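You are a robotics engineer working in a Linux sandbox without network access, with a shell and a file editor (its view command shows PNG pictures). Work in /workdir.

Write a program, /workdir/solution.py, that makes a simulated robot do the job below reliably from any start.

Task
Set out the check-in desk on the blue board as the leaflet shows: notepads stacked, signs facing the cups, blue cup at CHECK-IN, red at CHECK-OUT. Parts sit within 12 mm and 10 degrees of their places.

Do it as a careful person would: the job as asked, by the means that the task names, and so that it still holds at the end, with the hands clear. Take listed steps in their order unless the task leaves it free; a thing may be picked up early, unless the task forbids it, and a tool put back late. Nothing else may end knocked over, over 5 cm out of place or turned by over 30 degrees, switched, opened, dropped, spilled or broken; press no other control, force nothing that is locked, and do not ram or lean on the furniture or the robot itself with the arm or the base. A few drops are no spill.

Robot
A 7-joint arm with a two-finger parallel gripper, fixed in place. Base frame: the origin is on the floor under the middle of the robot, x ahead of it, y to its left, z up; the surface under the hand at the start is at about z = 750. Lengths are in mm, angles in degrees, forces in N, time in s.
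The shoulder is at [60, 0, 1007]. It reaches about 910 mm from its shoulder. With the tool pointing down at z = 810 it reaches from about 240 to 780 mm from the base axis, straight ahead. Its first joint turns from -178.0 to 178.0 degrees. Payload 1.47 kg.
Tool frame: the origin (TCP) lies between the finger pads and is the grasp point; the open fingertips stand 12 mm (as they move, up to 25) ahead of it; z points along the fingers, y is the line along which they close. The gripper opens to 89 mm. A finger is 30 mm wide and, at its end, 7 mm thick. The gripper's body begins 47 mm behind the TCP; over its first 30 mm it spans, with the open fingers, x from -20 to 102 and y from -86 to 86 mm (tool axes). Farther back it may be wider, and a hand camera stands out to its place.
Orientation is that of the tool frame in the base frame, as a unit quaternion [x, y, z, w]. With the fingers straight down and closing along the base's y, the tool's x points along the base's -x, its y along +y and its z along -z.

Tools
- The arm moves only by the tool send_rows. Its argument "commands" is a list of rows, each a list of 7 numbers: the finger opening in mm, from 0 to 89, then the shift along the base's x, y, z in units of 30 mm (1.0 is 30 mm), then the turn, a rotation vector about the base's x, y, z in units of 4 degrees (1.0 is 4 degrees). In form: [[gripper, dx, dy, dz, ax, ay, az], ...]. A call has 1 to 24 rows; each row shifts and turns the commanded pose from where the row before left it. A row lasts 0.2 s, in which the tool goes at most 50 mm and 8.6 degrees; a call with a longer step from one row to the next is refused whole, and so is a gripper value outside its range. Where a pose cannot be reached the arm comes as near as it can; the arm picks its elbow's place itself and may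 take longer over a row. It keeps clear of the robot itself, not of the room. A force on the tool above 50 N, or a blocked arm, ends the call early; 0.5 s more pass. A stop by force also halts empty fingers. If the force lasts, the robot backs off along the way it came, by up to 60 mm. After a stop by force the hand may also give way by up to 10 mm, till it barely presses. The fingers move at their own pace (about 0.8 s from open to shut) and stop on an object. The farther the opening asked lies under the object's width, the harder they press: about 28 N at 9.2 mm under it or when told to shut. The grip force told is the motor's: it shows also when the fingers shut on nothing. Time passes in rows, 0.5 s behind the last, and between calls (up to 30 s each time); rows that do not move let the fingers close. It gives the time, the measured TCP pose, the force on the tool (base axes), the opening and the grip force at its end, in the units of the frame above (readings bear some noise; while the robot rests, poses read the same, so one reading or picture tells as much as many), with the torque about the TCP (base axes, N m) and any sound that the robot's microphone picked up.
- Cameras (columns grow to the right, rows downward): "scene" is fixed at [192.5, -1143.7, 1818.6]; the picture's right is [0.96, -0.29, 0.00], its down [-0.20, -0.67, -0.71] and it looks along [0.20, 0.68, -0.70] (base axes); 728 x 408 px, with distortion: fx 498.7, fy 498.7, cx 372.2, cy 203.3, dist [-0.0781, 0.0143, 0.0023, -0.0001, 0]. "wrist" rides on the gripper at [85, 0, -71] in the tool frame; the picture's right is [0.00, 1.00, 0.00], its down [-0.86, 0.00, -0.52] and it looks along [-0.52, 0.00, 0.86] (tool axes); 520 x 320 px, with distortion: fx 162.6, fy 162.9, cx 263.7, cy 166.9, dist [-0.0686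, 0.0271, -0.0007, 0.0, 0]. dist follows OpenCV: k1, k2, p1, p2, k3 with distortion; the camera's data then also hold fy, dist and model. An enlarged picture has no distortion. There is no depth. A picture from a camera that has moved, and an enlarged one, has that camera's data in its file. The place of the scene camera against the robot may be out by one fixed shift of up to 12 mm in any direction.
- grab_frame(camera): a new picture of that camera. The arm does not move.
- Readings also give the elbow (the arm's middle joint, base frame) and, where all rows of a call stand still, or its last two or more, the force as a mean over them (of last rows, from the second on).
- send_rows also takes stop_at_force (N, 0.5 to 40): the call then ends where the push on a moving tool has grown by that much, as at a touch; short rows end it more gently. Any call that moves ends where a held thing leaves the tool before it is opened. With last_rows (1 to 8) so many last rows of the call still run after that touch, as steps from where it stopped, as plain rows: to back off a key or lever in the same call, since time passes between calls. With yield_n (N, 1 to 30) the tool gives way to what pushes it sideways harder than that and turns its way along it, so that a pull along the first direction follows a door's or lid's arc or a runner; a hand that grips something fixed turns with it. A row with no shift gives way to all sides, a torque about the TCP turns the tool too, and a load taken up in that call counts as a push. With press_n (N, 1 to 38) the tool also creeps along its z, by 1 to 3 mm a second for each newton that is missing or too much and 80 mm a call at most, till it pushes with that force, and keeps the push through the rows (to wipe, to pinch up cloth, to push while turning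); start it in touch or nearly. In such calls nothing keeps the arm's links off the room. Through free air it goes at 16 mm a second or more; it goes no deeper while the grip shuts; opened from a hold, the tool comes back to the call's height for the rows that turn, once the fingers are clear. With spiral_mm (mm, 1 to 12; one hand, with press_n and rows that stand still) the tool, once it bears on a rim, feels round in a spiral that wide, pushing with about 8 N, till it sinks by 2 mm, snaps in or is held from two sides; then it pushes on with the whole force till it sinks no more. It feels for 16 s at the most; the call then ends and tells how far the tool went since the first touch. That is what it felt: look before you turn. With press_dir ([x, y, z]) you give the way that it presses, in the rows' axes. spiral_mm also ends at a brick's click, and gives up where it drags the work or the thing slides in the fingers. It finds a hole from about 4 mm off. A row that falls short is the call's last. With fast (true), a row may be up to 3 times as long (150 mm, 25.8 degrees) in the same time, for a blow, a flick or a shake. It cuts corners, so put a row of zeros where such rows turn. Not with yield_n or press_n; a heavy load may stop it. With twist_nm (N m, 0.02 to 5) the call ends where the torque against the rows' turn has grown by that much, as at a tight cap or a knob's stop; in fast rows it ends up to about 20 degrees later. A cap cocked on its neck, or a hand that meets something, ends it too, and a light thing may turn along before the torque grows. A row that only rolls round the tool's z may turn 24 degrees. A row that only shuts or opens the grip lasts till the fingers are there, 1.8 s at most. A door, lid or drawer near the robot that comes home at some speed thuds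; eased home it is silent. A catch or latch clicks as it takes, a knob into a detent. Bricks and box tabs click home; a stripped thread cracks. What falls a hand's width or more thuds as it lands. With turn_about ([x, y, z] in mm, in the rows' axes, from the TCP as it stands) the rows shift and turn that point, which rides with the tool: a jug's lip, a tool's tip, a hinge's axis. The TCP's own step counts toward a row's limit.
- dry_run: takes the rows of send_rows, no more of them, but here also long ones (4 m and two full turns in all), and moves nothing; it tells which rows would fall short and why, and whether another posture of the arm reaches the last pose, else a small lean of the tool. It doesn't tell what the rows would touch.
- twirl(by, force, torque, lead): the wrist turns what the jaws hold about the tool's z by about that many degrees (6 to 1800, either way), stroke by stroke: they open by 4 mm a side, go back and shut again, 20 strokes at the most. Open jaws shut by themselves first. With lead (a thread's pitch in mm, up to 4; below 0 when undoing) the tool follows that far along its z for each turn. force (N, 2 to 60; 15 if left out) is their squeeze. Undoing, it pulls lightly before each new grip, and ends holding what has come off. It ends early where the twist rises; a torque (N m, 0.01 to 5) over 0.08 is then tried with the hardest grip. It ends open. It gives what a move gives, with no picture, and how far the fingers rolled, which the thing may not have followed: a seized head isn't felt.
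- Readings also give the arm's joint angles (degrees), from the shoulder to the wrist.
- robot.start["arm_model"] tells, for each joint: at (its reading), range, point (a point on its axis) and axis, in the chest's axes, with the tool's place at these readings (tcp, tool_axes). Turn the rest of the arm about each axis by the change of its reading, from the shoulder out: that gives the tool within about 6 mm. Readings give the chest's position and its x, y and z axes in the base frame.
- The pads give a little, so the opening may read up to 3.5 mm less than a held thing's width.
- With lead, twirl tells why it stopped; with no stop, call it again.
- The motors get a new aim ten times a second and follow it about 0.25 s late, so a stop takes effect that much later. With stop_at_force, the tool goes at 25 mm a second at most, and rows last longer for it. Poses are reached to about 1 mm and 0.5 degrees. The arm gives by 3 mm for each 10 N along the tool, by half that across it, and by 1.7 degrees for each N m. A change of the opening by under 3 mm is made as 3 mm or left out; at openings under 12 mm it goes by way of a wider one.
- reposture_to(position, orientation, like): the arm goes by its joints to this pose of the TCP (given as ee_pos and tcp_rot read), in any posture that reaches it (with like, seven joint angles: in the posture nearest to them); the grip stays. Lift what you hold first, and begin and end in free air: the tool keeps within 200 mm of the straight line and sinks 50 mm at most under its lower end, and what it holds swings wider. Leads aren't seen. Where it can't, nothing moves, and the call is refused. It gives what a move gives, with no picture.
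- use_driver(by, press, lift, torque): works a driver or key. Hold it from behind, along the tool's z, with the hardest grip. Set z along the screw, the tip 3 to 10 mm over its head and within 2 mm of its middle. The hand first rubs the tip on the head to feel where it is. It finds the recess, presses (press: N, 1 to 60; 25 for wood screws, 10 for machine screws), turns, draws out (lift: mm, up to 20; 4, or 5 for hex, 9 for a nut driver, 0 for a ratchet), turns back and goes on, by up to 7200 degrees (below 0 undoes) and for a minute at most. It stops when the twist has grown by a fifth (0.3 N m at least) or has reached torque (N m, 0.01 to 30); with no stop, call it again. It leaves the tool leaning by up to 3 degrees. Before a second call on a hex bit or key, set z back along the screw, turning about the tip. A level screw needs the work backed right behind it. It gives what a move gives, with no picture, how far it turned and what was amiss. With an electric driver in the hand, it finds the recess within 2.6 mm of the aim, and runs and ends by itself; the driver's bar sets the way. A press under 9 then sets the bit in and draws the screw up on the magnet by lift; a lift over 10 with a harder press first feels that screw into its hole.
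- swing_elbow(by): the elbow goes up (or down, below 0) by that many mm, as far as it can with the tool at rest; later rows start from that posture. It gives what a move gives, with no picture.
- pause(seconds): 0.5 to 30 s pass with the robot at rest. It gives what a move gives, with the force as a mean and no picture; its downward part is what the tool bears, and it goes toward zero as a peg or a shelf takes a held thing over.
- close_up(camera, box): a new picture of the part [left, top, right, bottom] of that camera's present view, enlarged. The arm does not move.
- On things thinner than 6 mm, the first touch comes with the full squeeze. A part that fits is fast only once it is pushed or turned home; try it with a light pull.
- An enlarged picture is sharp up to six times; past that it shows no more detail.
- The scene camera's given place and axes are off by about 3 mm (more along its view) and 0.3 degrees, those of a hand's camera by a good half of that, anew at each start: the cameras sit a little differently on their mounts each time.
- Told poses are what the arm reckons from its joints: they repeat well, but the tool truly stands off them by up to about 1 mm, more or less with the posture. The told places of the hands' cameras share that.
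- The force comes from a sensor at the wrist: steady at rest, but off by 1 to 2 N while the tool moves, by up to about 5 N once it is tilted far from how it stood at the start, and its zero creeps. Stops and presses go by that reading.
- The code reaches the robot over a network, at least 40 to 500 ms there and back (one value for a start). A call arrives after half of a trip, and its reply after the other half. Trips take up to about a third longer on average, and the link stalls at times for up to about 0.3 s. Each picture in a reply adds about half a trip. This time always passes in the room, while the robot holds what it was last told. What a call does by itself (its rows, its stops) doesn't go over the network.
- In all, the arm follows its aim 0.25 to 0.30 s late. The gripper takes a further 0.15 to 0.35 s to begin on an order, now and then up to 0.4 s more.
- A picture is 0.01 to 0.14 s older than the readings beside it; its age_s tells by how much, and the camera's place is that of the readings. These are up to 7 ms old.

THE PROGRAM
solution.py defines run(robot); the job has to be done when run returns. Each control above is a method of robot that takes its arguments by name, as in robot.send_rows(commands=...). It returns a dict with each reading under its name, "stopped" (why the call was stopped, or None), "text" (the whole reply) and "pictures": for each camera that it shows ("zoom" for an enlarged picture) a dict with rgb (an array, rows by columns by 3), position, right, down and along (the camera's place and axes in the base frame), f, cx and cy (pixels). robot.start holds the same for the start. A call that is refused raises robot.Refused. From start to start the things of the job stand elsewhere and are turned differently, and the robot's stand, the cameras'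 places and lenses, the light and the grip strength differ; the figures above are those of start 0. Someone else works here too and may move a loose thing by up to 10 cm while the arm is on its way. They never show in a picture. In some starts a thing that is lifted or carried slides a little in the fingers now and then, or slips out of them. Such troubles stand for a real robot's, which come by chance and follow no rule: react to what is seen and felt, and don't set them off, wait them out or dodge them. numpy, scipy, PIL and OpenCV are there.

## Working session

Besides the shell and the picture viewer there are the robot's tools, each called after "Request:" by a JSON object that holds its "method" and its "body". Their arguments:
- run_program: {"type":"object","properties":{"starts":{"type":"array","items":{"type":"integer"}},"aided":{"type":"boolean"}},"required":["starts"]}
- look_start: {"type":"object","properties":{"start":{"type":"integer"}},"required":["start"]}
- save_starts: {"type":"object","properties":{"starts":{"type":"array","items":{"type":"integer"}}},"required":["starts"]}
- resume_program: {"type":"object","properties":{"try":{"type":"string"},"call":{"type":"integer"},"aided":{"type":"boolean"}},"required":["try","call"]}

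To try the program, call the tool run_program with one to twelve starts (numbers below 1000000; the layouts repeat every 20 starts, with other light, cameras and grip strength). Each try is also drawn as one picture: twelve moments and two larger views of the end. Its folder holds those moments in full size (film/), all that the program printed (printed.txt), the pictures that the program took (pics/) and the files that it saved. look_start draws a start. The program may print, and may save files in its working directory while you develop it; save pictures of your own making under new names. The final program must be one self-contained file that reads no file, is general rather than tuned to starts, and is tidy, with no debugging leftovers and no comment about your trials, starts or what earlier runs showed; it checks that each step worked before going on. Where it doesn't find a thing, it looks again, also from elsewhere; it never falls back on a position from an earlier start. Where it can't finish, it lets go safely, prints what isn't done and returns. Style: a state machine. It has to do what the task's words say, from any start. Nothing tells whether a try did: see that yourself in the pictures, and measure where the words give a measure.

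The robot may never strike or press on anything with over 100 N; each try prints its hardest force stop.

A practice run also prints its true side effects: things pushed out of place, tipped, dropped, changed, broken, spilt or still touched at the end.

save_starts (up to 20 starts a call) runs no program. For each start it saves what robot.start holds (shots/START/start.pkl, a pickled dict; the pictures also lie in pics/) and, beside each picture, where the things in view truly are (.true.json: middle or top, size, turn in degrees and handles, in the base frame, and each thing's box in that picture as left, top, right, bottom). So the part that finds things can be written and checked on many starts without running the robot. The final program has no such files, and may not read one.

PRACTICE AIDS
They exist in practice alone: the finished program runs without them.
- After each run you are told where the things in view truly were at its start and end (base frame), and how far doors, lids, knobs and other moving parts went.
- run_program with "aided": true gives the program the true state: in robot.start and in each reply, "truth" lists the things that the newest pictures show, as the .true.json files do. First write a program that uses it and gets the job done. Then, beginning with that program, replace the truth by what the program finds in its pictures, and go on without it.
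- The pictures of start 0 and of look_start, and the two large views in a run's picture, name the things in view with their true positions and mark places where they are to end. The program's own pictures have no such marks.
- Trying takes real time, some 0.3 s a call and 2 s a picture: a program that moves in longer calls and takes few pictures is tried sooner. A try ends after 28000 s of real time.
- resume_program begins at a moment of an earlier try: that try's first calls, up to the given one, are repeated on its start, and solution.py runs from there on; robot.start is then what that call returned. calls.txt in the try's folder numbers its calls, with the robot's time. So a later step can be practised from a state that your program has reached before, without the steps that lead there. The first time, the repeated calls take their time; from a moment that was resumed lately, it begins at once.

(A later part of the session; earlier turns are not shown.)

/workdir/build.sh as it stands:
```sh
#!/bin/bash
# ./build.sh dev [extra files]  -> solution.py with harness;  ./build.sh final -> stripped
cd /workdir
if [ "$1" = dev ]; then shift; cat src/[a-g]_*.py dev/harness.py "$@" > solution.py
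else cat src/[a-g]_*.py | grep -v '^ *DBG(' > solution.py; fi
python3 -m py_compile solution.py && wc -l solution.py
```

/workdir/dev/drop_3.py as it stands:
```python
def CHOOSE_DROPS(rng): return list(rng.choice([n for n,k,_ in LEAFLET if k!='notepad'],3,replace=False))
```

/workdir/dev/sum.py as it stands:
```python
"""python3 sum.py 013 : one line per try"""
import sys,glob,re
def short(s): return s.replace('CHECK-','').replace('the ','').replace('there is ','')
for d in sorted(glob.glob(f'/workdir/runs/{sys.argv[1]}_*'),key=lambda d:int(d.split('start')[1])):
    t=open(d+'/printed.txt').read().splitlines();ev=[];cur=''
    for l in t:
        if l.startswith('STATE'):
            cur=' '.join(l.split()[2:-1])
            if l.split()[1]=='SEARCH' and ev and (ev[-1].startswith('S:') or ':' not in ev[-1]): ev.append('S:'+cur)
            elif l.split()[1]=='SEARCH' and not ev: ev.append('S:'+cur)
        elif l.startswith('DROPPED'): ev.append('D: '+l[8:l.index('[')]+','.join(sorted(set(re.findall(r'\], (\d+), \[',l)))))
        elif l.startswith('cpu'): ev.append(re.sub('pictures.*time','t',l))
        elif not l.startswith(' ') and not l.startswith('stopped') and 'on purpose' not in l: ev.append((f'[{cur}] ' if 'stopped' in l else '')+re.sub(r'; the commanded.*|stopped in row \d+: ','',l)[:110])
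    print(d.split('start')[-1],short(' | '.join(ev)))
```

Request:
{"method": "run_program", "body": {"starts": [181,182,183,184,185,186,187,188,189,190,191,192]}}

```text
start 181: the program ran to its end; ended at 711 s after 423 calls; force stops 0; side effects: none; picture: runs/039_start181/film.png
truly, at the start (base frame, mm): mesh pen pot middle [538.0, -431.0, 800.0], turned -98.0 degrees; whiteboard eraser middle [530.0, 308.0, 769.0], turned -10.0 degrees; yellow notepad middle [330.0, 396.0, 792.0], turned -87.0 degrees; yellow notepad middle [335.0, -475.0, 792.0], turned -108.0 degrees; hand gel middle [691.0, -204.0, 802.0], turned -81.0 degrees; check-in sign middle [724.0, -413.0, 770.0], turned 178.0 degrees; check-out sign middle [725.0, 311.0, 770.0], turned 6.0 degrees; cup holder middle [721.0, 44.0, 765.0], turned -74.0 degrees; blue paper cup middle [723.0, 179.0, 790.0], turned -71.0 degrees; cup holder middle [714.0, -127.0, 765.0], turned -87.0 degrees; red paper cup middle [723.0, 179.0, 798.0], turned -71.0 degrees; desk board middle [445.0, -50.0, 773.0], turned -90.0 degrees; left notepad cover middle [330.0, 395.0, 795.0], turned to -0.0 degrees (shut 0.0, open 182.0); check-out sign face middle [727.0, 293.0, 793.0], turned to -0.9 degrees (shut -55.0, open 60.0); sign rest middle [725.0, 311.0, 760.0], turned -175.0 degrees
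truly, at the end (base frame, mm): mesh pen pot middle [560.0, 151.0, 806.0], turned -41.0 degrees; whiteboard eraser middle [559.0, -252.0, 775.0], turned 0.0 degrees; yellow notepad middle [542.0, -51.0, 788.0], turned -90.0 degrees; yellow notepad middle [542.0, -51.0, 782.0], turned -90.0 degrees; hand gel middle [305.0, -50.0, 808.0], turned -75.0 degrees; check-in sign middle [391.0, 102.0, 756.0], turned -90.0 degrees; check-out sign middle [391.0, -202.0, 756.0], turned -89.0 degrees; cup holder middle [305.0, 101.0, 771.0], turned -55.0 degrees; blue paper cup middle [304.0, 102.0, 800.0], turned -5.0 degrees; cup holder middle [304.0, -201.0, 771.0], turned -115.0 degrees; red paper cup middle [304.0, -201.0, 800.0], turned -67.0 degrees; check-in sign face middle [373.0, 102.0, 779.0], turned to -0.9 degrees (shut -55.0, open 60.0); desk board middle [445.0, -50.0, 773.0], turned -90.0 degrees; left notepad cover middle [542.0, -52.0, 791.0], turned to -0.0 degrees (shut 0.0, open 182.0); notepad rest middle [330.0, 396.0, 770.0], turned -87.0 degrees; check-out sign face middle [372.0, -202.0, 780.0], turned to 0.6 degrees (shut -55.0, open 60.0)
truly, parts that move: left notepad cover turns from 0 (shut) to 182 (open) degrees: -0 at the start, -0 to -0 on the way, -0 at the end; check-out sign face turns from -55 (shut) to 60 (open) degrees: -0.9 at the start, -0.9 to 6.3 on the way, 0.6 at the end; right notepad cover turns from 0 (shut) to 182 (open) degrees: -0 at the start, -0 to -0 on the way, -0 at the end; check-in sign face turns from -55 (shut) to 60 (open) degrees: -0.9 at the start, -2.9 to 6.3 on the way, -0.9 at the end

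start 182: the program ran to its end; ended at 627 s after 395 calls; force stops 0; side effects: none; picture: runs/039_start182/film.png
truly, at the start (base frame, mm): mesh pen pot middle [521.0, -404.0, 800.0], turned -85.0 degrees; whiteboard eraser middle [536.0, 337.0, 769.0], turned 5.0 degrees; yellow notepad middle [330.0, 390.0, 792.0], turned -88.0 degrees; yellow notepad middle [328.0, -465.0, 792.0], turned -85.0 degrees; hand gel middle [705.0, -239.0, 802.0], turned -97.0 degrees; check-in sign middle [731.0, -405.0, 770.0], turned 162.0 degrees; check-out sign middle [745.0, 287.0, 770.0], turned 11.0 degrees; cup holder middle [702.0, 11.0, 765.0], turned -79.0 degrees; blue paper cup middle [715.0, 164.0, 790.0], turned -93.0 degrees; cup holder middle [715.0, -94.0, 765.0], turned -82.0 degrees; red paper cup middle [715.0, 164.0, 798.0], turned -93.0 degrees; desk board middle [445.0, -50.0, 773.0], turned -90.0 degrees; left notepad cover middle [330.0, 389.0, 795.0], turned to -0.0 degrees (shut 0.0, open 182.0); check-out sign face middle [748.0, 269.0, 793.0], turned to -0.9 degrees (shut -55.0, open 60.0)
truly, at the end (base frame, mm): mesh pen pot middle [559.0, 149.0, 806.0], turned -25.0 degrees; whiteboard eraser middle [560.0, -251.0, 775.0], turned -1.0 degrees; yellow notepad middle [543.0, -49.0, 788.0], turned -90.0 degrees; yellow notepad middle [543.0, -52.0, 782.0], turned -90.0 degrees; hand gel middle [305.0, -49.0, 808.0], turned -148.0 degrees; check-in sign middle [395.0, 101.0, 756.0], turned -90.0 degrees; check-out sign middle [394.0, -200.0, 756.0], turned -91.0 degrees; cup holder middle [304.0, 101.0, 771.0], turned -58.0 degrees; blue paper cup middle [305.0, 101.0, 800.0], turned -145.0 degrees; cup holder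 middle [304.0, -200.0, 771.0], turned -114.0 degrees; red paper cup middle [303.0, -201.0, 800.0], turned 153.0 degrees; check-in sign face middle [377.0, 101.0, 779.0], turned to -1.1 degrees (shut -55.0, open 60.0); desk board middle [445.0, -50.0, 773.0], turned -90.0 degrees; left notepad cover middle [543.0, -50.0, 791.0], turned to -0.0 degrees (shut 0.0, open 182.0); notepad rest middle [330.0, 390.0, 770.0], turned -88.0 degrees; check-out sign face middle [376.0, -200.0, 779.0], turned to -1.1 degrees (shut -55.0, open 60.0)
truly, parts that move: left notepad cover turns from 0 (shut) to 182 (open) degrees: -0 at the start, -0 to -0 on the way, -0 at the end; check-out sign face turns from -55 (shut) to 60 (open) degrees: -0.9 at the start, -2.4 to 5.1 on the way, -1.1 at the end; right notepad cover turns from 0 (shut) to 182 (open) degrees: -0 at the start, -0 to -0 on the way, -0 at the end; check-in sign face turns from -55 (shut) to 60 (open) degrees: -0.9 at the start, -2.6 to 5.1 on the way, -1.1 at the end

start 183: the program ran to its end; ended at 761 s after 393 calls; force stops 0; side effects: none; picture: runs/039_start183/film.png
truly, at the start (base frame, mm): mesh pen pot middle [509.0, -385.0, 800.0], turned -88.0 degrees; whiteboard eraser middle [521.0, 324.0, 769.0], turned -7.0 degrees; yellow notepad middle [336.0, 363.0, 792.0], turned -85.0 degrees; yellow notepad middle [324.0, -467.0, 792.0], turned -97.0 degrees; hand gel middle [727.0, -230.0, 802.0], turned -75.0 degrees; check-in sign middle [696.0, -404.0, 770.0], turned 162.0 degrees; check-out sign middle [733.0, 300.0, 770.0], turned -5.0 degrees; cup holder middle [699.0, 29.0, 765.0], turned -83.0 degrees; blue paper cup middle [712.0, 171.0, 790.0], turned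 -68.0 degrees; cup holder middle [710.0, -125.0, 765.0], turned -103.0 degrees; red paper cup middle [712.0, 171.0, 798.0], turned -68.0 degrees; left notepad cover middle [336.0, 363.0, 795.0], turned to -0.0 degrees (shut 0.0, open 182.0); desk board middle [445.0, -50.0, 773.0], turned -90.0 degrees
truly, at the end (base frame, mm): mesh pen pot middle [561.0, 149.0, 806.0], turned -33.0 degrees; whiteboard eraser middle [560.0, -250.0, 775.0], turned 0.0 degrees; yellow notepad middle [543.0, -48.0, 788.0], turned -90.0 degrees; yellow notepad middle [543.0, -50.0, 782.0], turned -90.0 degrees; hand gel middle [304.0, -50.0, 808.0], turned -8.0 degrees; check-in sign middle [396.0, 100.0, 756.0], turned -89.0 degrees; check-out sign middle [395.0, -199.0, 756.0], turned -90.0 degrees; cup holder middle [306.0, -200.0, 771.0], turned -125.0 degrees; blue paper cup middle [303.0, 100.0, 800.0], turned -58.0 degrees; cup holder middle [303.0, 101.0, 771.0], turned -70.0 degrees; red paper cup middle [306.0, -200.0, 800.0], turned -118.0 degrees; check-in sign face middle [378.0, 99.0, 779.0], turned to -1.0 degrees (shut -55.0, open 60.0); desk board middle [445.0, -50.0, 773.0], turned -90.0 degrees; notepad rest middle [336.0, 363.0, 770.0], turned -85.0 degrees; left notepad cover middle [543.0, -49.0, 791.0], turned to -0.0 degrees (shut 0.0, open 182.0); check-out sign face middle [377.0, -199.0, 779.0], turned to -1.1 degrees (shut -55.0, open 60.0)
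truly, parts that move: left notepad cover turns from 0 (shut) to 182 (open) degrees: -0 at the start, -0 to -0 on the way, -0 at the end; right notepad cover turns from 0 (shut) to 182 (open) degrees: -0 at the start, -0 to -0 on the way, -0 at the end; check-in sign face turns from -55 (shut) to 60 (open) degrees: -0.9 at the start, -3 to 5.1 on the way, -1 at the end; check-out sign face turns from -55 (shut) to 60 (open) degrees: -0.9 at the start, -2.2 to 5.1 on the way, -1.1 at the end

start 184: the program ran to its end; ended at 689 s after 397 calls; force stops 0; side effects: none; picture: runs/039_start184/film.png
truly, at the start (base frame, mm): mesh pen pot middle [500.0, -442.0, 800.0], turned -91.0 degrees; whiteboard eraser middle [534.0, 281.0, 769.0], turned -9.0 degrees; yellow notepad middle [321.0, 322.0, 792.0], turned -80.0 degrees; yellow notepad middle [334.0, -516.0, 792.0], turned -85.0 degrees; hand gel middle [710.0, -273.0, 802.0], turned -77.0 degrees; check-in sign middle [710.0, -464.0, 770.0], turned -165.0 degrees; check-out sign middle [743.0, 235.0, 770.0], turned -2.0 degrees; cup holder middle [715.0, -4.0, 765.0], turned -126.0 degrees; blue paper cup middle [719.0, 101.0, 790.0], turned -81.0 degrees; cup holder middle [743.0, -175.0, 765.0], turned -99.0 degrees; red paper cup middle [719.0, 101.0, 798.0], turned -81.0 degrees; left notepad cover middle [321.0, 321.0, 795.0], turned to -0.0 degrees (shut 0.0, open 182.0); notepad rest middle [321.0, 322.0, 770.0], turned -80.0 degrees; check-out sign face middle [743.0, 217.0, 793.0], turned to -0.9 degrees (shut -55.0, open 60.0); sign rest middle [743.0, 235.0, 760.0], turned 177.0 degrees
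truly, at the end (base frame, mm): mesh pen pot middle [559.0, 101.0, 806.0], turned -34.0 degrees; whiteboard eraser middle [560.0, -300.0, 775.0], turned 0.0 degrees; yellow notepad middle [542.0, -100.0, 782.0], turned -90.0 degrees; yellow notepad middle [542.0, -101.0, 788.0], turned -90.0 degrees; hand gel middle [303.0, -101.0, 808.0], turned -137.0 degrees; check-in sign middle [394.0, 49.0, 756.0], turned -89.0 degrees; check-out sign middle [396.0, -251.0, 756.0], turned -90.0 degrees; cup holder middle [305.0, 50.0, 771.0], turned -144.0 degrees; blue paper cup middle [306.0, 50.0, 800.0], turned -79.0 degrees; cup holder middle [304.0, -250.0, 771.0], turned -130.0 degrees; red paper cup middle [304.0, -252.0, 800.0], turned -138.0 degrees; check-in sign face middle [376.0, 49.0, 779.0], turned to -0.9 degrees (shut -55.0, open 60.0); notepad rest middle [321.0, 322.0, 770.0], turned -80.0 degrees; desk board middle [445.0, -100.0, 773.0], turned -90.0 degrees; right notepad cover middle [542.0, -102.0, 791.0], turned to -0.0 degrees (shut 0.0, open 182.0); check-out sign face middle [378.0, -251.0, 779.0], turned to -1.1 degrees (shut -55.0, open 60.0)
truly, parts that move: left notepad cover turns from 0 (shut) to 182 (open) degrees: -0 at the start, -0 to -0 on the way, -0 at the end; check-out sign face turns from -55 (shut) to 60 (open) degrees: -0.9 at the start, -2.2 to 5.1 on the way, -1.1 at the end; right notepad cover turns from 0 (shut) to 182 (open) degrees: -0 at the start, -0 to -0 on the way, -0 at the end; check-in sign face turns from -55 (shut) to 60 (open) degrees: -0.9 at the start, -2.7 to 5.3 on the way, -0.9 at the end

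start 185: the program ran to its end; ended at 790 s after 398 calls; force stops 0; side effects: none; picture: runs/039_start185/film.png
truly, at the start (base frame, mm): mesh pen pot middle [528.0, -432.0, 800.0], turned -90.0 degrees; whiteboard eraser middle [517.0, 266.0, 769.0], turned 28.0 degrees; yellow notepad middle [336.0, 346.0, 792.0], turned -92.0 degrees; yellow notepad middle [343.0, -504.0, 792.0], turned -96.0 degrees; hand gel middle [714.0, -275.0, 802.0], turned -108.0 degrees; check-in sign middle [710.0, -453.0, 770.0], turned 161.0 degrees; check-out sign middle [742.0, 240.0, 770.0], turned -5.0 degrees; cup holder middle [703.0, -52.0, 765.0], turned -83.0 degrees; blue paper cup middle [737.0, 113.0, 790.0], turned -78.0 degrees; cup holder middle [734.0, -156.0, 765.0], turned -69.0 degrees; red paper cup middle [737.0, 113.0, 798.0], turned -78.0 degrees; left notepad cover middle [336.0, 345.0, 795.0], turned to -0.0 degrees (shut 0.0, open 182.0); desk board middle [445.0, -100.0, 773.0], turned -90.0 degrees
truly, at the end (base frame, mm): mesh pen pot middle [559.0, 101.0, 806.0], turned -38.0 degrees; whiteboard eraser middle [559.0, -301.0, 775.0], turned 0.0 degrees; yellow notepad middle [542.0, -100.0, 788.0], turned -90.0 degrees; yellow notepad middle [542.0, -103.0, 782.0], turned -90.0 degrees; hand gel middle [304.0, -100.0, 808.0], turned -138.0 degrees; check-in sign middle [392.0, 51.0, 756.0], turned -90.0 degrees; check-out sign middle [392.0, -251.0, 756.0], turned -90.0 degrees; cup holder middle [306.0, 50.0, 771.0], turned -66.0 degrees; blue paper cup middle [305.0, 49.0, 800.0], turned -132.0 degrees; cup holder middle [305.0, -250.0, 771.0], turned -73.0 degrees; red paper cup middle [304.0, -249.0, 800.0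], turned 173.0 degrees; check-in sign face middle [374.0, 51.0, 779.0], turned to -1.0 degrees (shut -55.0, open 60.0); notepad rest middle [336.0, 346.0, 770.0], turned -92.0 degrees; desk board middle [445.0, -100.0, 773.0], turned -90.0 degrees; left notepad cover middle [542.0, -101.0, 791.0], turned to -0.0 degrees (shut 0.0, open 182.0); right notepad cover middle [542.0, -103.0, 785.0], turned to -0.0 degrees (shut 0.0, open 182.0)
truly, parts that move: left notepad cover turns from 0 (shut) to 182 (open) degrees: -0 at the start, -0 to -0 on the way, -0 at the end; right notepad cover turns from 0 (shut) to 182 (open) degrees: -0 at the start, -0 to -0 on the way, -0 at the end; check-out sign face turns from -55 (shut) to 60 (open) degrees: -0.9 at the start, -20.8 to 6.1 on the way, -0.4 at the end; check-in sign face turns from -55 (shut) to 60 (open) degrees: -0.9 at the start, -2.1 to 6.5 on the way, -1 at the end

start 186: the program ran to its end; ended at 607 s after 395 calls; force stops 0; side effects: none; picture: runs/039_start186/film.png
truly, at the start (base frame, mm): mesh pen pot middle [536.0, -436.0, 800.0], turned -93.0 degrees; whiteboard eraser middle [517.0, 251.0, 769.0], turned 26.0 degrees; yellow notepad middle [325.0, 293.0, 792.0], turned -90.0 degrees; yellow notepad middle [326.0, -509.0, 792.0], turned -80.0 degrees; hand gel middle [703.0, -293.0, 802.0], turned -95.0 degrees; check-in sign middle [732.0, -449.0, 770.0], turned 172.0 degrees; check-out sign middle [727.0, 244.0, 770.0], turned 1.0 degrees; cup holder middle [715.0, -7.0, 765.0], turned -55.0 degrees; blue paper cup middle [705.0, 112.0, 790.0], turned -90.0 degrees; cup holder middle [731.0, -145.0, 765.0], turned -88.0 degrees; red paper cup middle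 [705.0, 112.0, 798.0], turned -90.0 degrees; left notepad cover middle [325.0, 292.0, 795.0], turned to -0.0 degrees (shut 0.0, open 182.0); desk board middle [445.0, -100.0, 773.0], turned -90.0 degrees
truly, at the end (base frame, mm): mesh pen pot middle [559.0, 99.0, 806.0], turned -39.0 degrees; whiteboard eraser middle [560.0, -301.0, 775.0], turned -1.0 degrees; yellow notepad middle [542.0, -98.0, 788.0], turned -90.0 degrees; yellow notepad middle [542.0, -102.0, 782.0], turned -90.0 degrees; hand gel middle [305.0, -100.0, 808.0], turned -123.0 degrees; check-in sign middle [396.0, 49.0, 756.0], turned -90.0 degrees; check-out sign middle [396.0, -250.0, 756.0], turned -90.0 degrees; cup holder middle [305.0, 49.0, 771.0], turned -43.0 degrees; blue paper cup middle [304.0, 49.0, 800.0], turned -85.0 degrees; cup holder middle [305.0, -251.0, 771.0], turned -121.0 degrees; red paper cup middle [304.0, -252.0, 800.0], turned -142.0 degrees; check-in sign face middle [378.0, 49.0, 779.0], turned to -1.0 degrees (shut -55.0, open 60.0); notepad rest middle [325.0, 293.0, 770.0], turned -90.0 degrees; desk board middle [445.0, -100.0, 773.0], turned -90.0 degrees; left notepad cover middle [542.0, -99.0, 791.0], turned to -0.0 degrees (shut 0.0, open 182.0); right notepad cover middle [542.0, -103.0, 785.0], turned to -0.0 degrees (shut 0.0, open 182.0)
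truly, parts that move: left notepad cover turns from 0 (shut) to 182 (open) degrees: -0 at the start, -0 to -0 on the way, -0 at the end; right notepad cover turns from 0 (shut) to 182 (open) degrees: -0 at the start, -0 to -0 on the way, -0 at the end; check-out sign face turns from -55 (shut) to 60 (open) degrees: -0.9 at the start, -3 to 5 on the way, -1.1 at the end; check-in sign face turns from -55 (shut) to 60 (open) degrees: -0.9 at the start, -2.4 to 5.2 on the way, -1 at the end

start 187: the program ran to its end; ended at 850 s after 448 calls; force stops 0; side effects: none; picture: runs/039_start187/film.png
truly, at the start (base frame, mm): mesh pen pot middle [525.0, -460.0, 800.0], turned -90.0 degrees; whiteboard eraser middle [522.0, 280.0, 769.0], turned -9.0 degrees; yellow notepad middle [338.0, 297.0, 792.0], turned -90.0 degrees; yellow notepad middle [337.0, -525.0, 792.0], turned -113.0 degrees; hand gel middle [740.0, -256.0, 802.0], turned -109.0 degrees; check-in sign middle [703.0, -451.0, 770.0], turned -169.0 degrees; check-out sign middle [731.0, 262.0, 770.0], turned 5.0 degrees; cup holder middle [737.0, -34.0, 765.0], turned -89.0 degrees; blue paper cup middle [727.0, 90.0, 790.0], turned -88.0 degrees; cup holder middle [716.0, -154.0, 765.0], turned -92.0 degrees; red paper cup middle [727.0, 90.0, 798.0], turned -88.0 degrees; desk board middle [445.0, -100.0, 773.0], turned -90.0 degrees; right notepad cover middle [336.0, -526.0, 795.0], turned to -0.0 degrees (shut 0.0, open 182.0); notepad rest middle [337.0, -525.0, 770.0], turned -113.0 degrees; check-in sign face middle [700.0, -434.0, 793.0], turned to -0.9 degrees (shut -55.0, open 60.0); sign rest middle [703.0, -451.0, 760.0], turned 11.0 degrees
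truly, at the end (base frame, mm): mesh pen pot middle [559.0, 101.0, 806.0], turned -34.0 degrees; whiteboard eraser middle [559.0, -300.0, 775.0], turned 0.0 degrees; yellow notepad middle [542.0, -100.0, 788.0], turned -90.0 degrees; yellow notepad middle [542.0, -97.0, 782.0], turned -90.0 degrees; hand gel middle [306.0, -100.0, 808.0], turned -171.0 degrees; check-in sign middle [391.0, 49.0, 756.0], turned -90.0 degrees; check-out sign middle [395.0, -251.0, 756.0], turned -90.0 degrees; cup holder middle [306.0, 49.0, 771.0], turned -45.0 degrees; blue paper cup middle [306.0, 49.0, 800.0], turned -82.0 degrees; cup holder middle [304.0, -250.0, 771.0], turned -130.0 degrees; red paper cup middle [304.0, -250.0, 800.0], turned -140.0 degrees; check-in sign face middle [373.0, 49.0, 779.0], turned to -1.0 degrees (shut -55.0, open 60.0); notepad rest middle [338.0, 297.0, 770.0], turned -90.0 degrees; desk board middle [445.0, -100.0, 773.0], turned -90.0 degrees; left notepad cover middle [542.0, -101.0, 791.0], turned to -0.0 degrees (shut 0.0, open 182.0); right notepad cover middle [542.0, -98.0, 785.0], turned to -0.0 degrees (shut 0.0, open 182.0)
truly, parts that move: right notepad cover turns from 0 (shut) to 182 (open) degrees: -0 at the start, -0 to -0 on the way, -0 at the end; check-in sign face turns from -55 (shut) to 60 (open) degrees: -0.9 at the start, -2.5 to 6.4 on the way, -1 at the end; left notepad cover turns from 0 (shut) to 182 (open) degrees: -0 at the start, -0 to -0 on the way, -0 at the end; check-out sign face turns from -55 (shut) to 60 (open) degrees: -0.9 at the start, -2.3 to 5 on the way, -1.1 at the end

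start 188: the program ran to its end; ended at 678 s after 441 calls; force stops 0; side effects: none; picture: runs/039_start188/film.png
truly, at the start (base frame, mm): mesh pen pot middle [524.0, -462.0, 800.0], turned -85.0 degrees; whiteboard eraser middle [514.0, 265.0, 769.0], turned 21.0 degrees; yellow notepad middle [328.0, 347.0, 792.0], turned -93.0 degrees; yellow notepad middle [348.0, -519.0, 792.0], turned -82.0 degrees; hand gel middle [742.0, -259.0, 802.0], turned -85.0 degrees; check-in sign middle [697.0, -458.0, 770.0], turned -168.0 degrees; check-out sign middle [737.0, 235.0, 770.0], turned 9.0 degrees; cup holder middle [731.0, -58.0, 765.0], turned -91.0 degrees; blue paper cup middle [724.0, 75.0, 790.0], turned -95.0 degrees; cup holder middle [722.0, -179.0, 765.0], turned -107.0 degrees; red paper cup middle [724.0, 75.0, 798.0], turned -95.0 degrees; desk board middle [445.0, -100.0, 773.0], turned -90.0 degrees; right notepad cover middle [348.0, -520.0, 795.0], turned to -0.0 degrees (shut 0.0, open 182.0); notepad rest middle [348.0, -519.0, 770.0], turned -82.0 degrees; check-in sign face middle [694.0, -440.0, 793.0], turned to -0.9 degrees (shut -55.0, open 60.0)
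truly, at the end (base frame, mm): mesh pen pot middle [560.0, 100.0, 806.0], turned -31.0 degrees; whiteboard eraser middle [560.0, -301.0, 775.0], turned 0.0 degrees; yellow notepad middle [543.0, -97.0, 788.0], turned -90.0 degrees; yellow notepad middle [543.0, -104.0, 782.0], turned -90.0 degrees; hand gel middle [305.0, -99.0, 808.0], turned -147.0 degrees; check-in sign middle [394.0, 51.0, 756.0], turned -91.0 degrees; check-out sign middle [397.0, -250.0, 756.0], turned -90.0 degrees; cup holder middle [305.0, 50.0, 771.0], turned -75.0 degrees; blue paper cup middle [305.0, 51.0, 800.0], turned -92.0 degrees; cup holder middle [304.0, -250.0, 771.0], turned -109.0 degrees; red paper cup middle [304.0, -249.0, 800.0], turned -152.0 degrees; check-in sign face middle [376.0, 51.0, 780.0], turned to -0.5 degrees (shut -55.0, open 60.0); notepad rest middle [328.0, 347.0, 770.0], turned -93.0 degrees; desk board middle [445.0, -100.0, 773.0], turned -90.0 degrees; left notepad cover middle [543.0, -98.0, 791.0], turned to -0.0 degrees (shut 0.0, open 182.0); check-out sign face middle [379.0, -250.0, 779.0], turned to -1.2 degrees (shut -55.0, open 60.0)
truly, parts that move: right notepad cover turns from 0 (shut) to 182 (open) degrees: -0 at the start, -0 to -0 on the way, -0 at the end; check-in sign face turns from -55 (shut) to 60 (open) degrees: -0.9 at the start, -0.9 to 5.9 on the way, -0.5 at the end; left notepad cover turns from 0 (shut) to 182 (open) degrees: -0 at the start, -0 to 0.1 on the way, -0 at the end; check-out sign face turns from -55 (shut) to 60 (open) degrees: -0.9 at the start, -2.2 to 4.8 on the way, -1.2 at the end

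start 189: the program ran to its end; ended at 655 s after 395 calls; force stops 0; side effects: none; picture: runs/039_start189/film.png
truly, at the start (base frame, mm): mesh pen pot middle [535.0, -443.0, 800.0], turned -91.0 degrees; whiteboard eraser middle [531.0, 278.0, 769.0], turned -6.0 degrees; yellow notepad middle [335.0, 323.0, 792.0], turned -82.0 degrees; yellow notepad middle [324.0, -528.0, 792.0], turned -81.0 degrees; hand gel middle [700.0, -295.0, 802.0], turned -107.0 degrees; check-in sign middle [712.0, -463.0, 770.0], turned 161.0 degrees; check-out sign middle [738.0, 222.0, 770.0], turned 1.0 degrees; cup holder middle [713.0, -19.0, 765.0], turned -73.0 degrees; blue paper cup middle [714.0, 111.0, 790.0], turned -96.0 degrees; cup holder middle [717.0, -170.0, 765.0], turned -87.0 degrees; red paper cup middle [714.0, 111.0, 798.0], turned -96.0 degrees; left notepad cover middle [335.0, 322.0, 795.0], turned to -0.0 degrees (shut 0.0, open 182.0); check-out sign face middle [738.0, 204.0, 793.0], turned to -0.9 degrees (shut -55.0, open 60.0); sign rest middle [738.0, 222.0, 760.0], turned 180.0 degrees
truly, at the end (base frame, mm): mesh pen pot middle [560.0, 98.0, 806.0], turned -36.0 degrees; whiteboard eraser middle [560.0, -300.0, 775.0], turned 0.0 degrees; yellow notepad middle [542.0, -102.0, 788.0], turned -90.0 degrees; yellow notepad middle [542.0, -103.0, 782.0], turned -90.0 degrees; hand gel middle [304.0, -100.0, 808.0], turned -164.0 degrees; check-in sign middle [396.0, 50.0, 756.0], turned -90.0 degrees; check-out sign middle [396.0, -252.0, 756.0], turned -90.0 degrees; cup holder middle [304.0, 51.0, 771.0], turned -61.0 degrees; blue paper cup middle [304.0, 51.0, 800.0], turned -95.0 degrees; cup holder middle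 [305.0, -249.0, 771.0], turned -117.0 degrees; red paper cup middle [306.0, -250.0, 800.0], turned -150.0 degrees; check-in sign face middle [378.0, 50.0, 779.0], turned to -1.1 degrees (shut -55.0, open 60.0); notepad rest middle [335.0, 323.0, 770.0], turned -82.0 degrees; desk board middle [445.0, -100.0, 773.0], turned -90.0 degrees; left notepad cover middle [542.0, -103.0, 791.0], turned to -0.0 degrees (shut 0.0, open 182.0); right notepad cover middle [542.0, -104.0, 785.0], turned to -0.0 degrees (shut 0.0, open 182.0)
truly, parts that move: left notepad cover turns from 0 (shut) to 182 (open) degrees: -0 at the start, -0 to -0 on the way, -0 at the end; check-out sign face turns from -55 (shut) to 60 (open) degrees: -0.9 at the start, -2.5 to 5.1 on the way, -1.1 at the end; right notepad cover turns from 0 (shut) to 182 (open) degrees: -0 at the start, -0 to -0 on the way, -0 at the end; check-in sign face turns from -55 (shut) to 60 (open) degrees: -0.9 at the start, -2.4 to 5 on the way, -1.1 at the end

start 190: the program ran to its end; ended at 740 s after 429 calls; force stops 0; side effects: none; picture: runs/039_start190/film.png
truly, at the start (base frame, mm): mesh pen pot middle [520.0, -445.0, 800.0], turned -91.0 degrees; whiteboard eraser middle [525.0, 262.0, 769.0], turned -1.0 degrees; yellow notepad middle [327.0, 338.0, 792.0], turned -89.0 degrees; yellow notepad middle [366.0, -539.0, 792.0], turned -93.0 degrees; hand gel middle [731.0, -261.0, 802.0], turned -84.0 degrees; check-in sign middle [695.0, -456.0, 770.0], turned 159.0 degrees; check-out sign middle [720.0, 231.0, 770.0], turned 1.0 degrees; cup holder middle [723.0, -60.0, 765.0], turned -112.0 degrees; blue paper cup middle [725.0, 73.0, 790.0], turned -115.0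 degrees; cup holder middle [743.0, -165.0, 765.0], turned -89.0 degrees; red paper cup middle [725.0, 73.0, 798.0], turned -115.0 degrees; desk board middle [445.0, -100.0, 773.0], turned -90.0 degrees; check-out sign face middle [720.0, 213.0, 793.0], turned to -0.9 degrees (shut -55.0, open 60.0)
truly, at the end (base frame, mm): mesh pen pot middle [560.0, 100.0, 806.0], turned -37.0 degrees; whiteboard eraser middle [560.0, -301.0, 775.0], turned -1.0 degrees; yellow notepad middle [542.0, -101.0, 788.0], turned -90.0 degrees; yellow notepad middle [542.0, -104.0, 782.0], turned -90.0 degrees; hand gel middle [304.0, -99.0, 808.0], turned -115.0 degrees; check-in sign middle [391.0, 52.0, 756.0], turned -90.0 degrees; check-out sign middle [394.0, -250.0, 756.0], turned -90.0 degrees; cup holder middle [304.0, 51.0, 771.0], turned -95.0 degrees; blue paper cup middle [305.0, 51.0, 800.0], turned -111.0 degrees; cup holder middle [305.0, -250.0, 771.0], turned -91.0 degrees; red paper cup middle [304.0, -250.0, 800.0], turned -170.0 degrees; check-in sign face middle [373.0, 52.0, 779.0], turned to -1.0 degrees (shut -55.0, open 60.0); notepad rest middle [327.0, 338.0, 770.0], turned -89.0 degrees; desk board middle [445.0, -100.0, 773.0], turned -90.0 degrees; left notepad cover middle [542.0, -101.0, 791.0], turned to -0.0 degrees (shut 0.0, open 182.0); right notepad cover middle [542.0, -105.0, 785.0], turned to -0.0 degrees (shut 0.0, open 182.0)
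truly, parts that move: check-out sign face turns from -55 (shut) to 60 (open) degrees: -0.9 at the start, -2.6 to 5.1 on the way, -1.1 at the end; left notepad cover turns from 0 (shut) to 182 (open) degrees: -0 at the start, -0 to -0 on the way, -0 at the end; right notepad cover turns from 0 (shut) to 182 (open) degrees: -0 at the start, -0 to -0 on the way, -0 at the end; check-in sign face turns from -55 (shut) to 60 (open) degrees: -0.9 at the start, -2.8 to 6.3 on the way, -1 at the end

start 191: the program ran to its end; ended at 614 s after 393 calls; force stops 0; side effects: none; picture: runs/039_start191/film.png
truly, at the start (base frame, mm): mesh pen pot middle [511.0, -355.0, 800.0], turned -95.0 degrees; whiteboard eraser middle [530.0, 370.0, 769.0], turned 0.0 degrees; yellow notepad middle [350.0, 400.0, 792.0], turned -88.0 degrees; yellow notepad middle [320.0, -447.0, 792.0], turned -96.0 degrees; hand gel middle [704.0, -185.0, 802.0], turned -98.0 degrees; check-in sign middle [725.0, -341.0, 770.0], turned 178.0 degrees; check-out sign middle [721.0, 354.0, 770.0], turned -3.0 degrees; cup holder middle [701.0, 56.0, 765.0], turned -99.0 degrees; blue paper cup middle [716.0, 210.0, 790.0], turned -107.0 degrees; cup holder middle [721.0, -60.0, 765.0], turned -101.0 degrees; red paper cup middle [716.0, 210.0, 798.0], turned -107.0 degrees; desk board middle [445.0, 0.0, 773.0], turned -90.0 degrees
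truly, at the end (base frame, mm): mesh pen pot middle [560.0, 199.0, 806.0], turned -35.0 degrees; whiteboard eraser middle [561.0, -199.0, 775.0], turned 0.0 degrees; yellow notepad middle [543.0, 1.0, 782.0], turned -90.0 degrees; yellow notepad middle [543.0, 1.0, 788.0], turned -90.0 degrees; hand gel middle [304.0, 0.0, 808.0], turned -82.0 degrees; check-in sign middle [394.0, 150.0, 756.0], turned -90.0 degrees; check-out sign middle [394.0, -151.0, 756.0], turned -89.0 degrees; cup holder middle [305.0, -150.0, 771.0], turned -135.0 degrees; blue paper cup middle [303.0, 151.0, 800.0], turned -34.0 degrees; cup holder middle [304.0, 151.0, 771.0], turned -94.0 degrees; red paper cup middle [304.0, -151.0, 800.0], turned -95.0 degrees; check-in sign face middle [376.0, 150.0, 779.0], turned to -1.1 degrees (shut -55.0, open 60.0); desk board middle [445.0, 0.0, 773.0], turned -90.0 degrees; right notepad cover middle [543.0, 0.0, 791.0], turned to -0.0 degrees (shut 0.0, open 182.0); left notepad cover middle [543.0, 1.0, 785.0], turned to -0.0 degrees (shut 0.0, open 182.0); check-out sign face middle [376.0, -151.0, 780.0], turned to -0.5 degrees (shut -55.0, open 60.0)
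truly, parts that move: left notepad cover turns from 0 (shut) to 182 (open) degrees: -0 at the start, -0 to -0 on the way, -0 at the end; right notepad cover turns from 0 (shut) to 182 (open) degrees: -0 at the start, -0 to -0 on the way, -0 at the end; check-in sign face turns from -55 (shut) to 60 (open) degrees: -0.9 at the start, -2.5 to 5.2 on the way, -1.1 at the end; check-out sign face turns from -55 (shut) to 60 (open) degrees: -0.9 at the start, -1.7 to 5.8 on the way, -0.5 at the end

start 192: the program ran to its end; ended at 757 s after 398 calls; force stops 0; side effects: none; picture: runs/039_start192/film.png
truly, at the start (base frame, mm): mesh pen pot middle [497.0, -548.0, 800.0], turned -91.0 degrees; whiteboard eraser middle [523.0, 154.0, 769.0], turned 11.0 degrees; yellow notepad middle [340.0, 229.0, 792.0], turned -87.0 degrees; yellow notepad middle [342.0, -604.0, 792.0], turned -88.0 degrees; hand gel middle [738.0, -390.0, 802.0], turned -68.0 degrees; check-in sign middle [717.0, -565.0, 770.0], turned -176.0 degrees; check-out sign middle [718.0, 153.0, 770.0], turned -3.0 degrees; cup holder middle [728.0, -147.0, 765.0], turned -110.0 degrees; blue paper cup middle [735.0, -26.0, 790.0], turned -96.0 degrees; cup holder middle [740.0, -255.0, 765.0], turned -109.0 degrees; red paper cup middle [735.0, -26.0, 798.0], turned -96.0 degrees; left notepad cover middle [340.0, 229.0, 795.0], turned to -0.0 degrees (shut 0.0, open 182.0); notepad rest middle [340.0, 229.0, 770.0], turned -87.0 degrees
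truly, at the end (base frame, mm): mesh pen pot middle [559.0, 1.0, 806.0], turned -41.0 degrees; whiteboard eraser middle [560.0, -400.0, 775.0], turned 0.0 degrees; yellow notepad middle [542.0, -200.0, 782.0], turned -90.0 degrees; yellow notepad middle [542.0, -202.0, 788.0], turned -90.0 degrees; hand gel middle [305.0, -200.0, 808.0], turned -17.0 degrees; check-in sign middle [396.0, -48.0, 756.0], turned -91.0 degrees; check-out sign middle [396.0, -352.0, 756.0], turned -90.0 degrees; cup holder middle [306.0, -50.0, 771.0], turned -79.0 degrees; blue paper cup middle [305.0, -51.0, 800.0], turned -165.0 degrees; cup holder middle [306.0, -351.0, 771.0], turned -144.0 degrees; red paper cup middle [307.0, -350.0, 800.0], turned 152.0 degrees; notepad rest middle [340.0, 229.0, 770.0], turned -87.0 degrees; check-in sign face middle [378.0, -47.0, 779.0], turned to -1.0 degrees (shut -55.0, open 60.0); desk board middle [445.0, -200.0, 773.0], turned -90.0 degrees; right notepad cover middle [542.0, -202.0, 791.0], turned to -0.0 degrees (shut 0.0, open 182.0)
truly, parts that move: left notepad cover turns from 0 (shut) to 182 (open) degrees: -0 at the start, -0 to -0 on the way, -0 at the end; check-out sign face turns from -55 (shut) to 60 (open) degrees: -0.9 at the start, -2.7 to 5.1 on the way, -1.1 at the end; right notepad cover turns from 0 (shut) to 182 (open) degrees: -0 at the start, -0 to -0 on the way, -0 at the end; check-in sign face turns from -55 (shut) to 60 (open) degrees: -0.9 at the start, -2.5 to 5.3 on the way, -1 at the end
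```

```bash
cd /workdir; python3 dev/sum.py 039 | cut -c1-400; cp -r src old/src_1720; awk '/STATE APPROACH CHECK-OUT sign/{p=1} /STATE APPROACH CHECK-IN holder/{p=0} p' runs/039_start185/printed.txt | cut -c1-200
```

```text
181 approach: eraser has moved | The desk is set out. | cpu 93 t 709.4 MB 359
182 The desk is set out. | cpu 86 t 626.6 MB 357
183 The desk is set out. | cpu 90 t 758.6 MB 362
184 The desk is set out. | cpu 87 t 687.8 MB 361
185 The desk is set out. | cpu 93 t 787.1 MB 348
186 The desk is set out. | cpu 88 t 606.3 MB 355
187 [eraser] carry: held thing left tool | The desk is set out. | cpu 96 t 847.1 MB 354
188 [OUT sign] carry: held thing left tool | The desk is set out. | cpu 97 t 677.1 MB 355
189 The desk is set out. | cpu 89 t 653.9 MB 350
190 approach: eraser has moved | The desk is set out. | cpu 96 t 738.8 MB 348
191 The desk is set out. | cpu 87 t 613.2 MB 360
192 The desk is set out. | cpu 91 t 755.0 MB 349
STATE APPROACH CHECK-OUT sign 414.2
  plan 84 61 (9.1, 6.1, (51.207933301801404), [-0.48, -0.5, -0.72], [-1.0, -17.0, 48.0], [29.0, 47.0, -5.0, 70.0, -34.0, 49.0, 46.0], [393.0, -250.0, 756.0])
  grip 51.207933301801404 -> 50.8 0.0 F [-1.2  0.2 -0.8] [0.06, -0.05, -0.07] [430.3, 41.6, 857.9]
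  at [430.3  41.6 957.9] err [ 0.4  0.5 -0.2] [0. 0. 0.] F [-1.1  0.2 -0.5] w 50.8 q [-36  11  28 111  21  95 -92]
  repo [546.6  41.2 933.4] err [ 0.5 -0.2 -0.4] [ 0.1 -0.  -0. ] want [-15  21  18  95   3  84 -48] q [-14  21  18  95   3  84 -49] None
  repo [671.2  97.8 938.8] err [ 0.3 -0.5 -0. ] [-0.  -0.1 -0.2] want [  6  32   9  78 -15  72  -5] q [  5  32  11  78 -16  72  -4] None
  repo [758.7 240.8 987.1] err [ 0.2  0.4 -0.3] [0.  0.2 0. ] want [ 27  43   0  62 -33  61  39] q [ 26  43   0  61 -33  61  39] None
  at [758.7 240.8 887.1] err [ 0.3 -0.4  0.5] [0.  0.  0.1] F [-0.4  1.3 -0.6] w 50.8 q [ 27  47  -2  70 -36  50  46]
  confirm CHECK-OUT sign [741.6 240.5 770.6] 0.61 0.94 1.64 [0.8 0.1] APPROACH 
STATE TAKE CHECK-OUT sign 429.4
  at [758.8 241.5 887.6] err [-0.3 -0.2 -0. ] [-0.1 -0.3 -0.3] F [-0.2  1.2 -0.7] w 50.8 q [ 27  47  -2  70 -36  50  48]
  at [757.2 222.5 825.5] err [-0.1  0.5 -0.6] [0.1 0.2 0.2] F [-0.3  1.2 -0.6] w 50.8 q [ 26  50  -4  75 -39  42  51]
  confirm CHECK-OUT sign [741.5 240.4 770.9] 0.61 0.91 1.33 [0.3 0. ] TAKE 
  at [757.1 222.3 825.7] err [ 0.2 -0.9  0.9] [0.1 0.1 0.2] F [-0.2  1.2 -0.7] w 50.8 q [ 26  50  -4  75 -38  42  51]
  grip 0 -> 0.9 24.0 F [-0.2  0.4  1.7] [-0.27, -0.22, -0.12] [756.9, 221.3, 826.8]
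STATE CARRY CHECK-OUT sign 444.2
  at [756.8 221.4 841.4] err [ 0.4  0.2 -0.4] [0.1 0.1 0. ] F [-0.4  1.3 -0.9] w 0.9 q [ 26  48  -4  75 -38  43  50]
  at [ 393.8 -266.9  827.6] err [-0.3 -0.2 -0.7] [-0.   0.1 -0.1] F [ 0.2  0.4 -0.6] w 0.9 q [  7  21 -28 124 -35  62  83]
STATE SET_DOWN CHECK-OUT sign 459.4
stopped: stopped in row 5: the force on the tool changed by as much as was asked; the commanded pose now lies on the row's line, as far along as the tool got [393.4, -266.8, 809.9] [ 0.   0.1 -0.4]
  grip 20 -> 20.0 0.2 F [-0.1  0.  -0.3] [-0.01, 0.03, 0.01] [393.7, -266.9, 810.1]
  at [ 430.2 -267.   857.4] err [0.  0.8 0.4] [ 0.  -0.1  0.2] F [ 0.4  0.4 -0.4] w 20.0 q [  7  22 -27 116 -32  68  79]
STATE VERIFY CHECK-OUT sign 468.3
  confirm CHECK-OUT sign [ 390.3 -249.9  756.1] 0.64 0.96 1.54 [3.  0.3] VERIFY 
STATE CHOOSE CHECK-OUT sign 468.3
```

View /workdir/runs/039_start185/film.png

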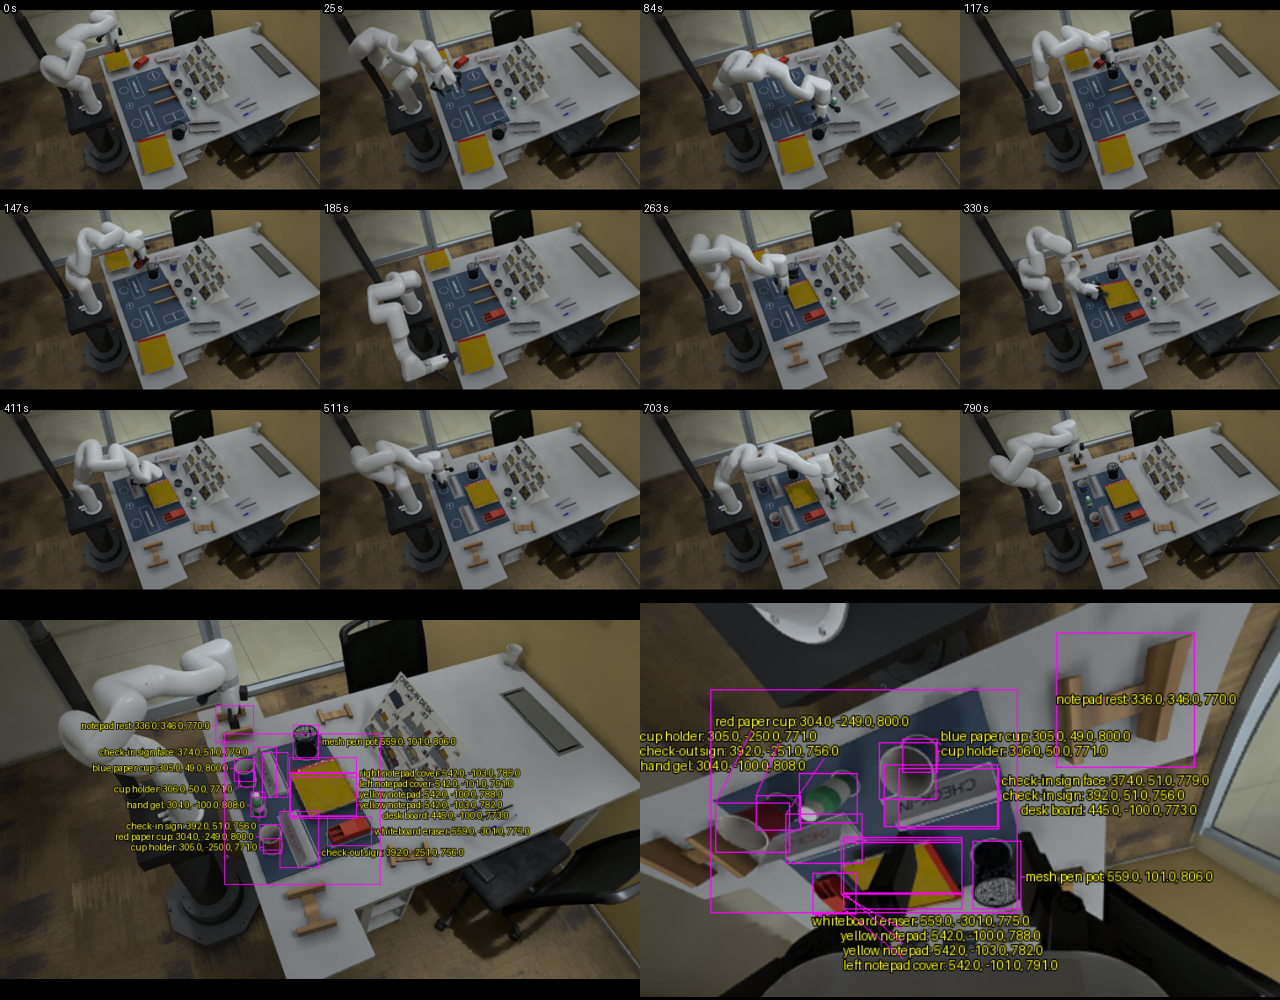

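```bash
cd /workdir && ./build.sh dev dev/drop.py dev/drop_3.py
```

```text
2145 solution.py
```

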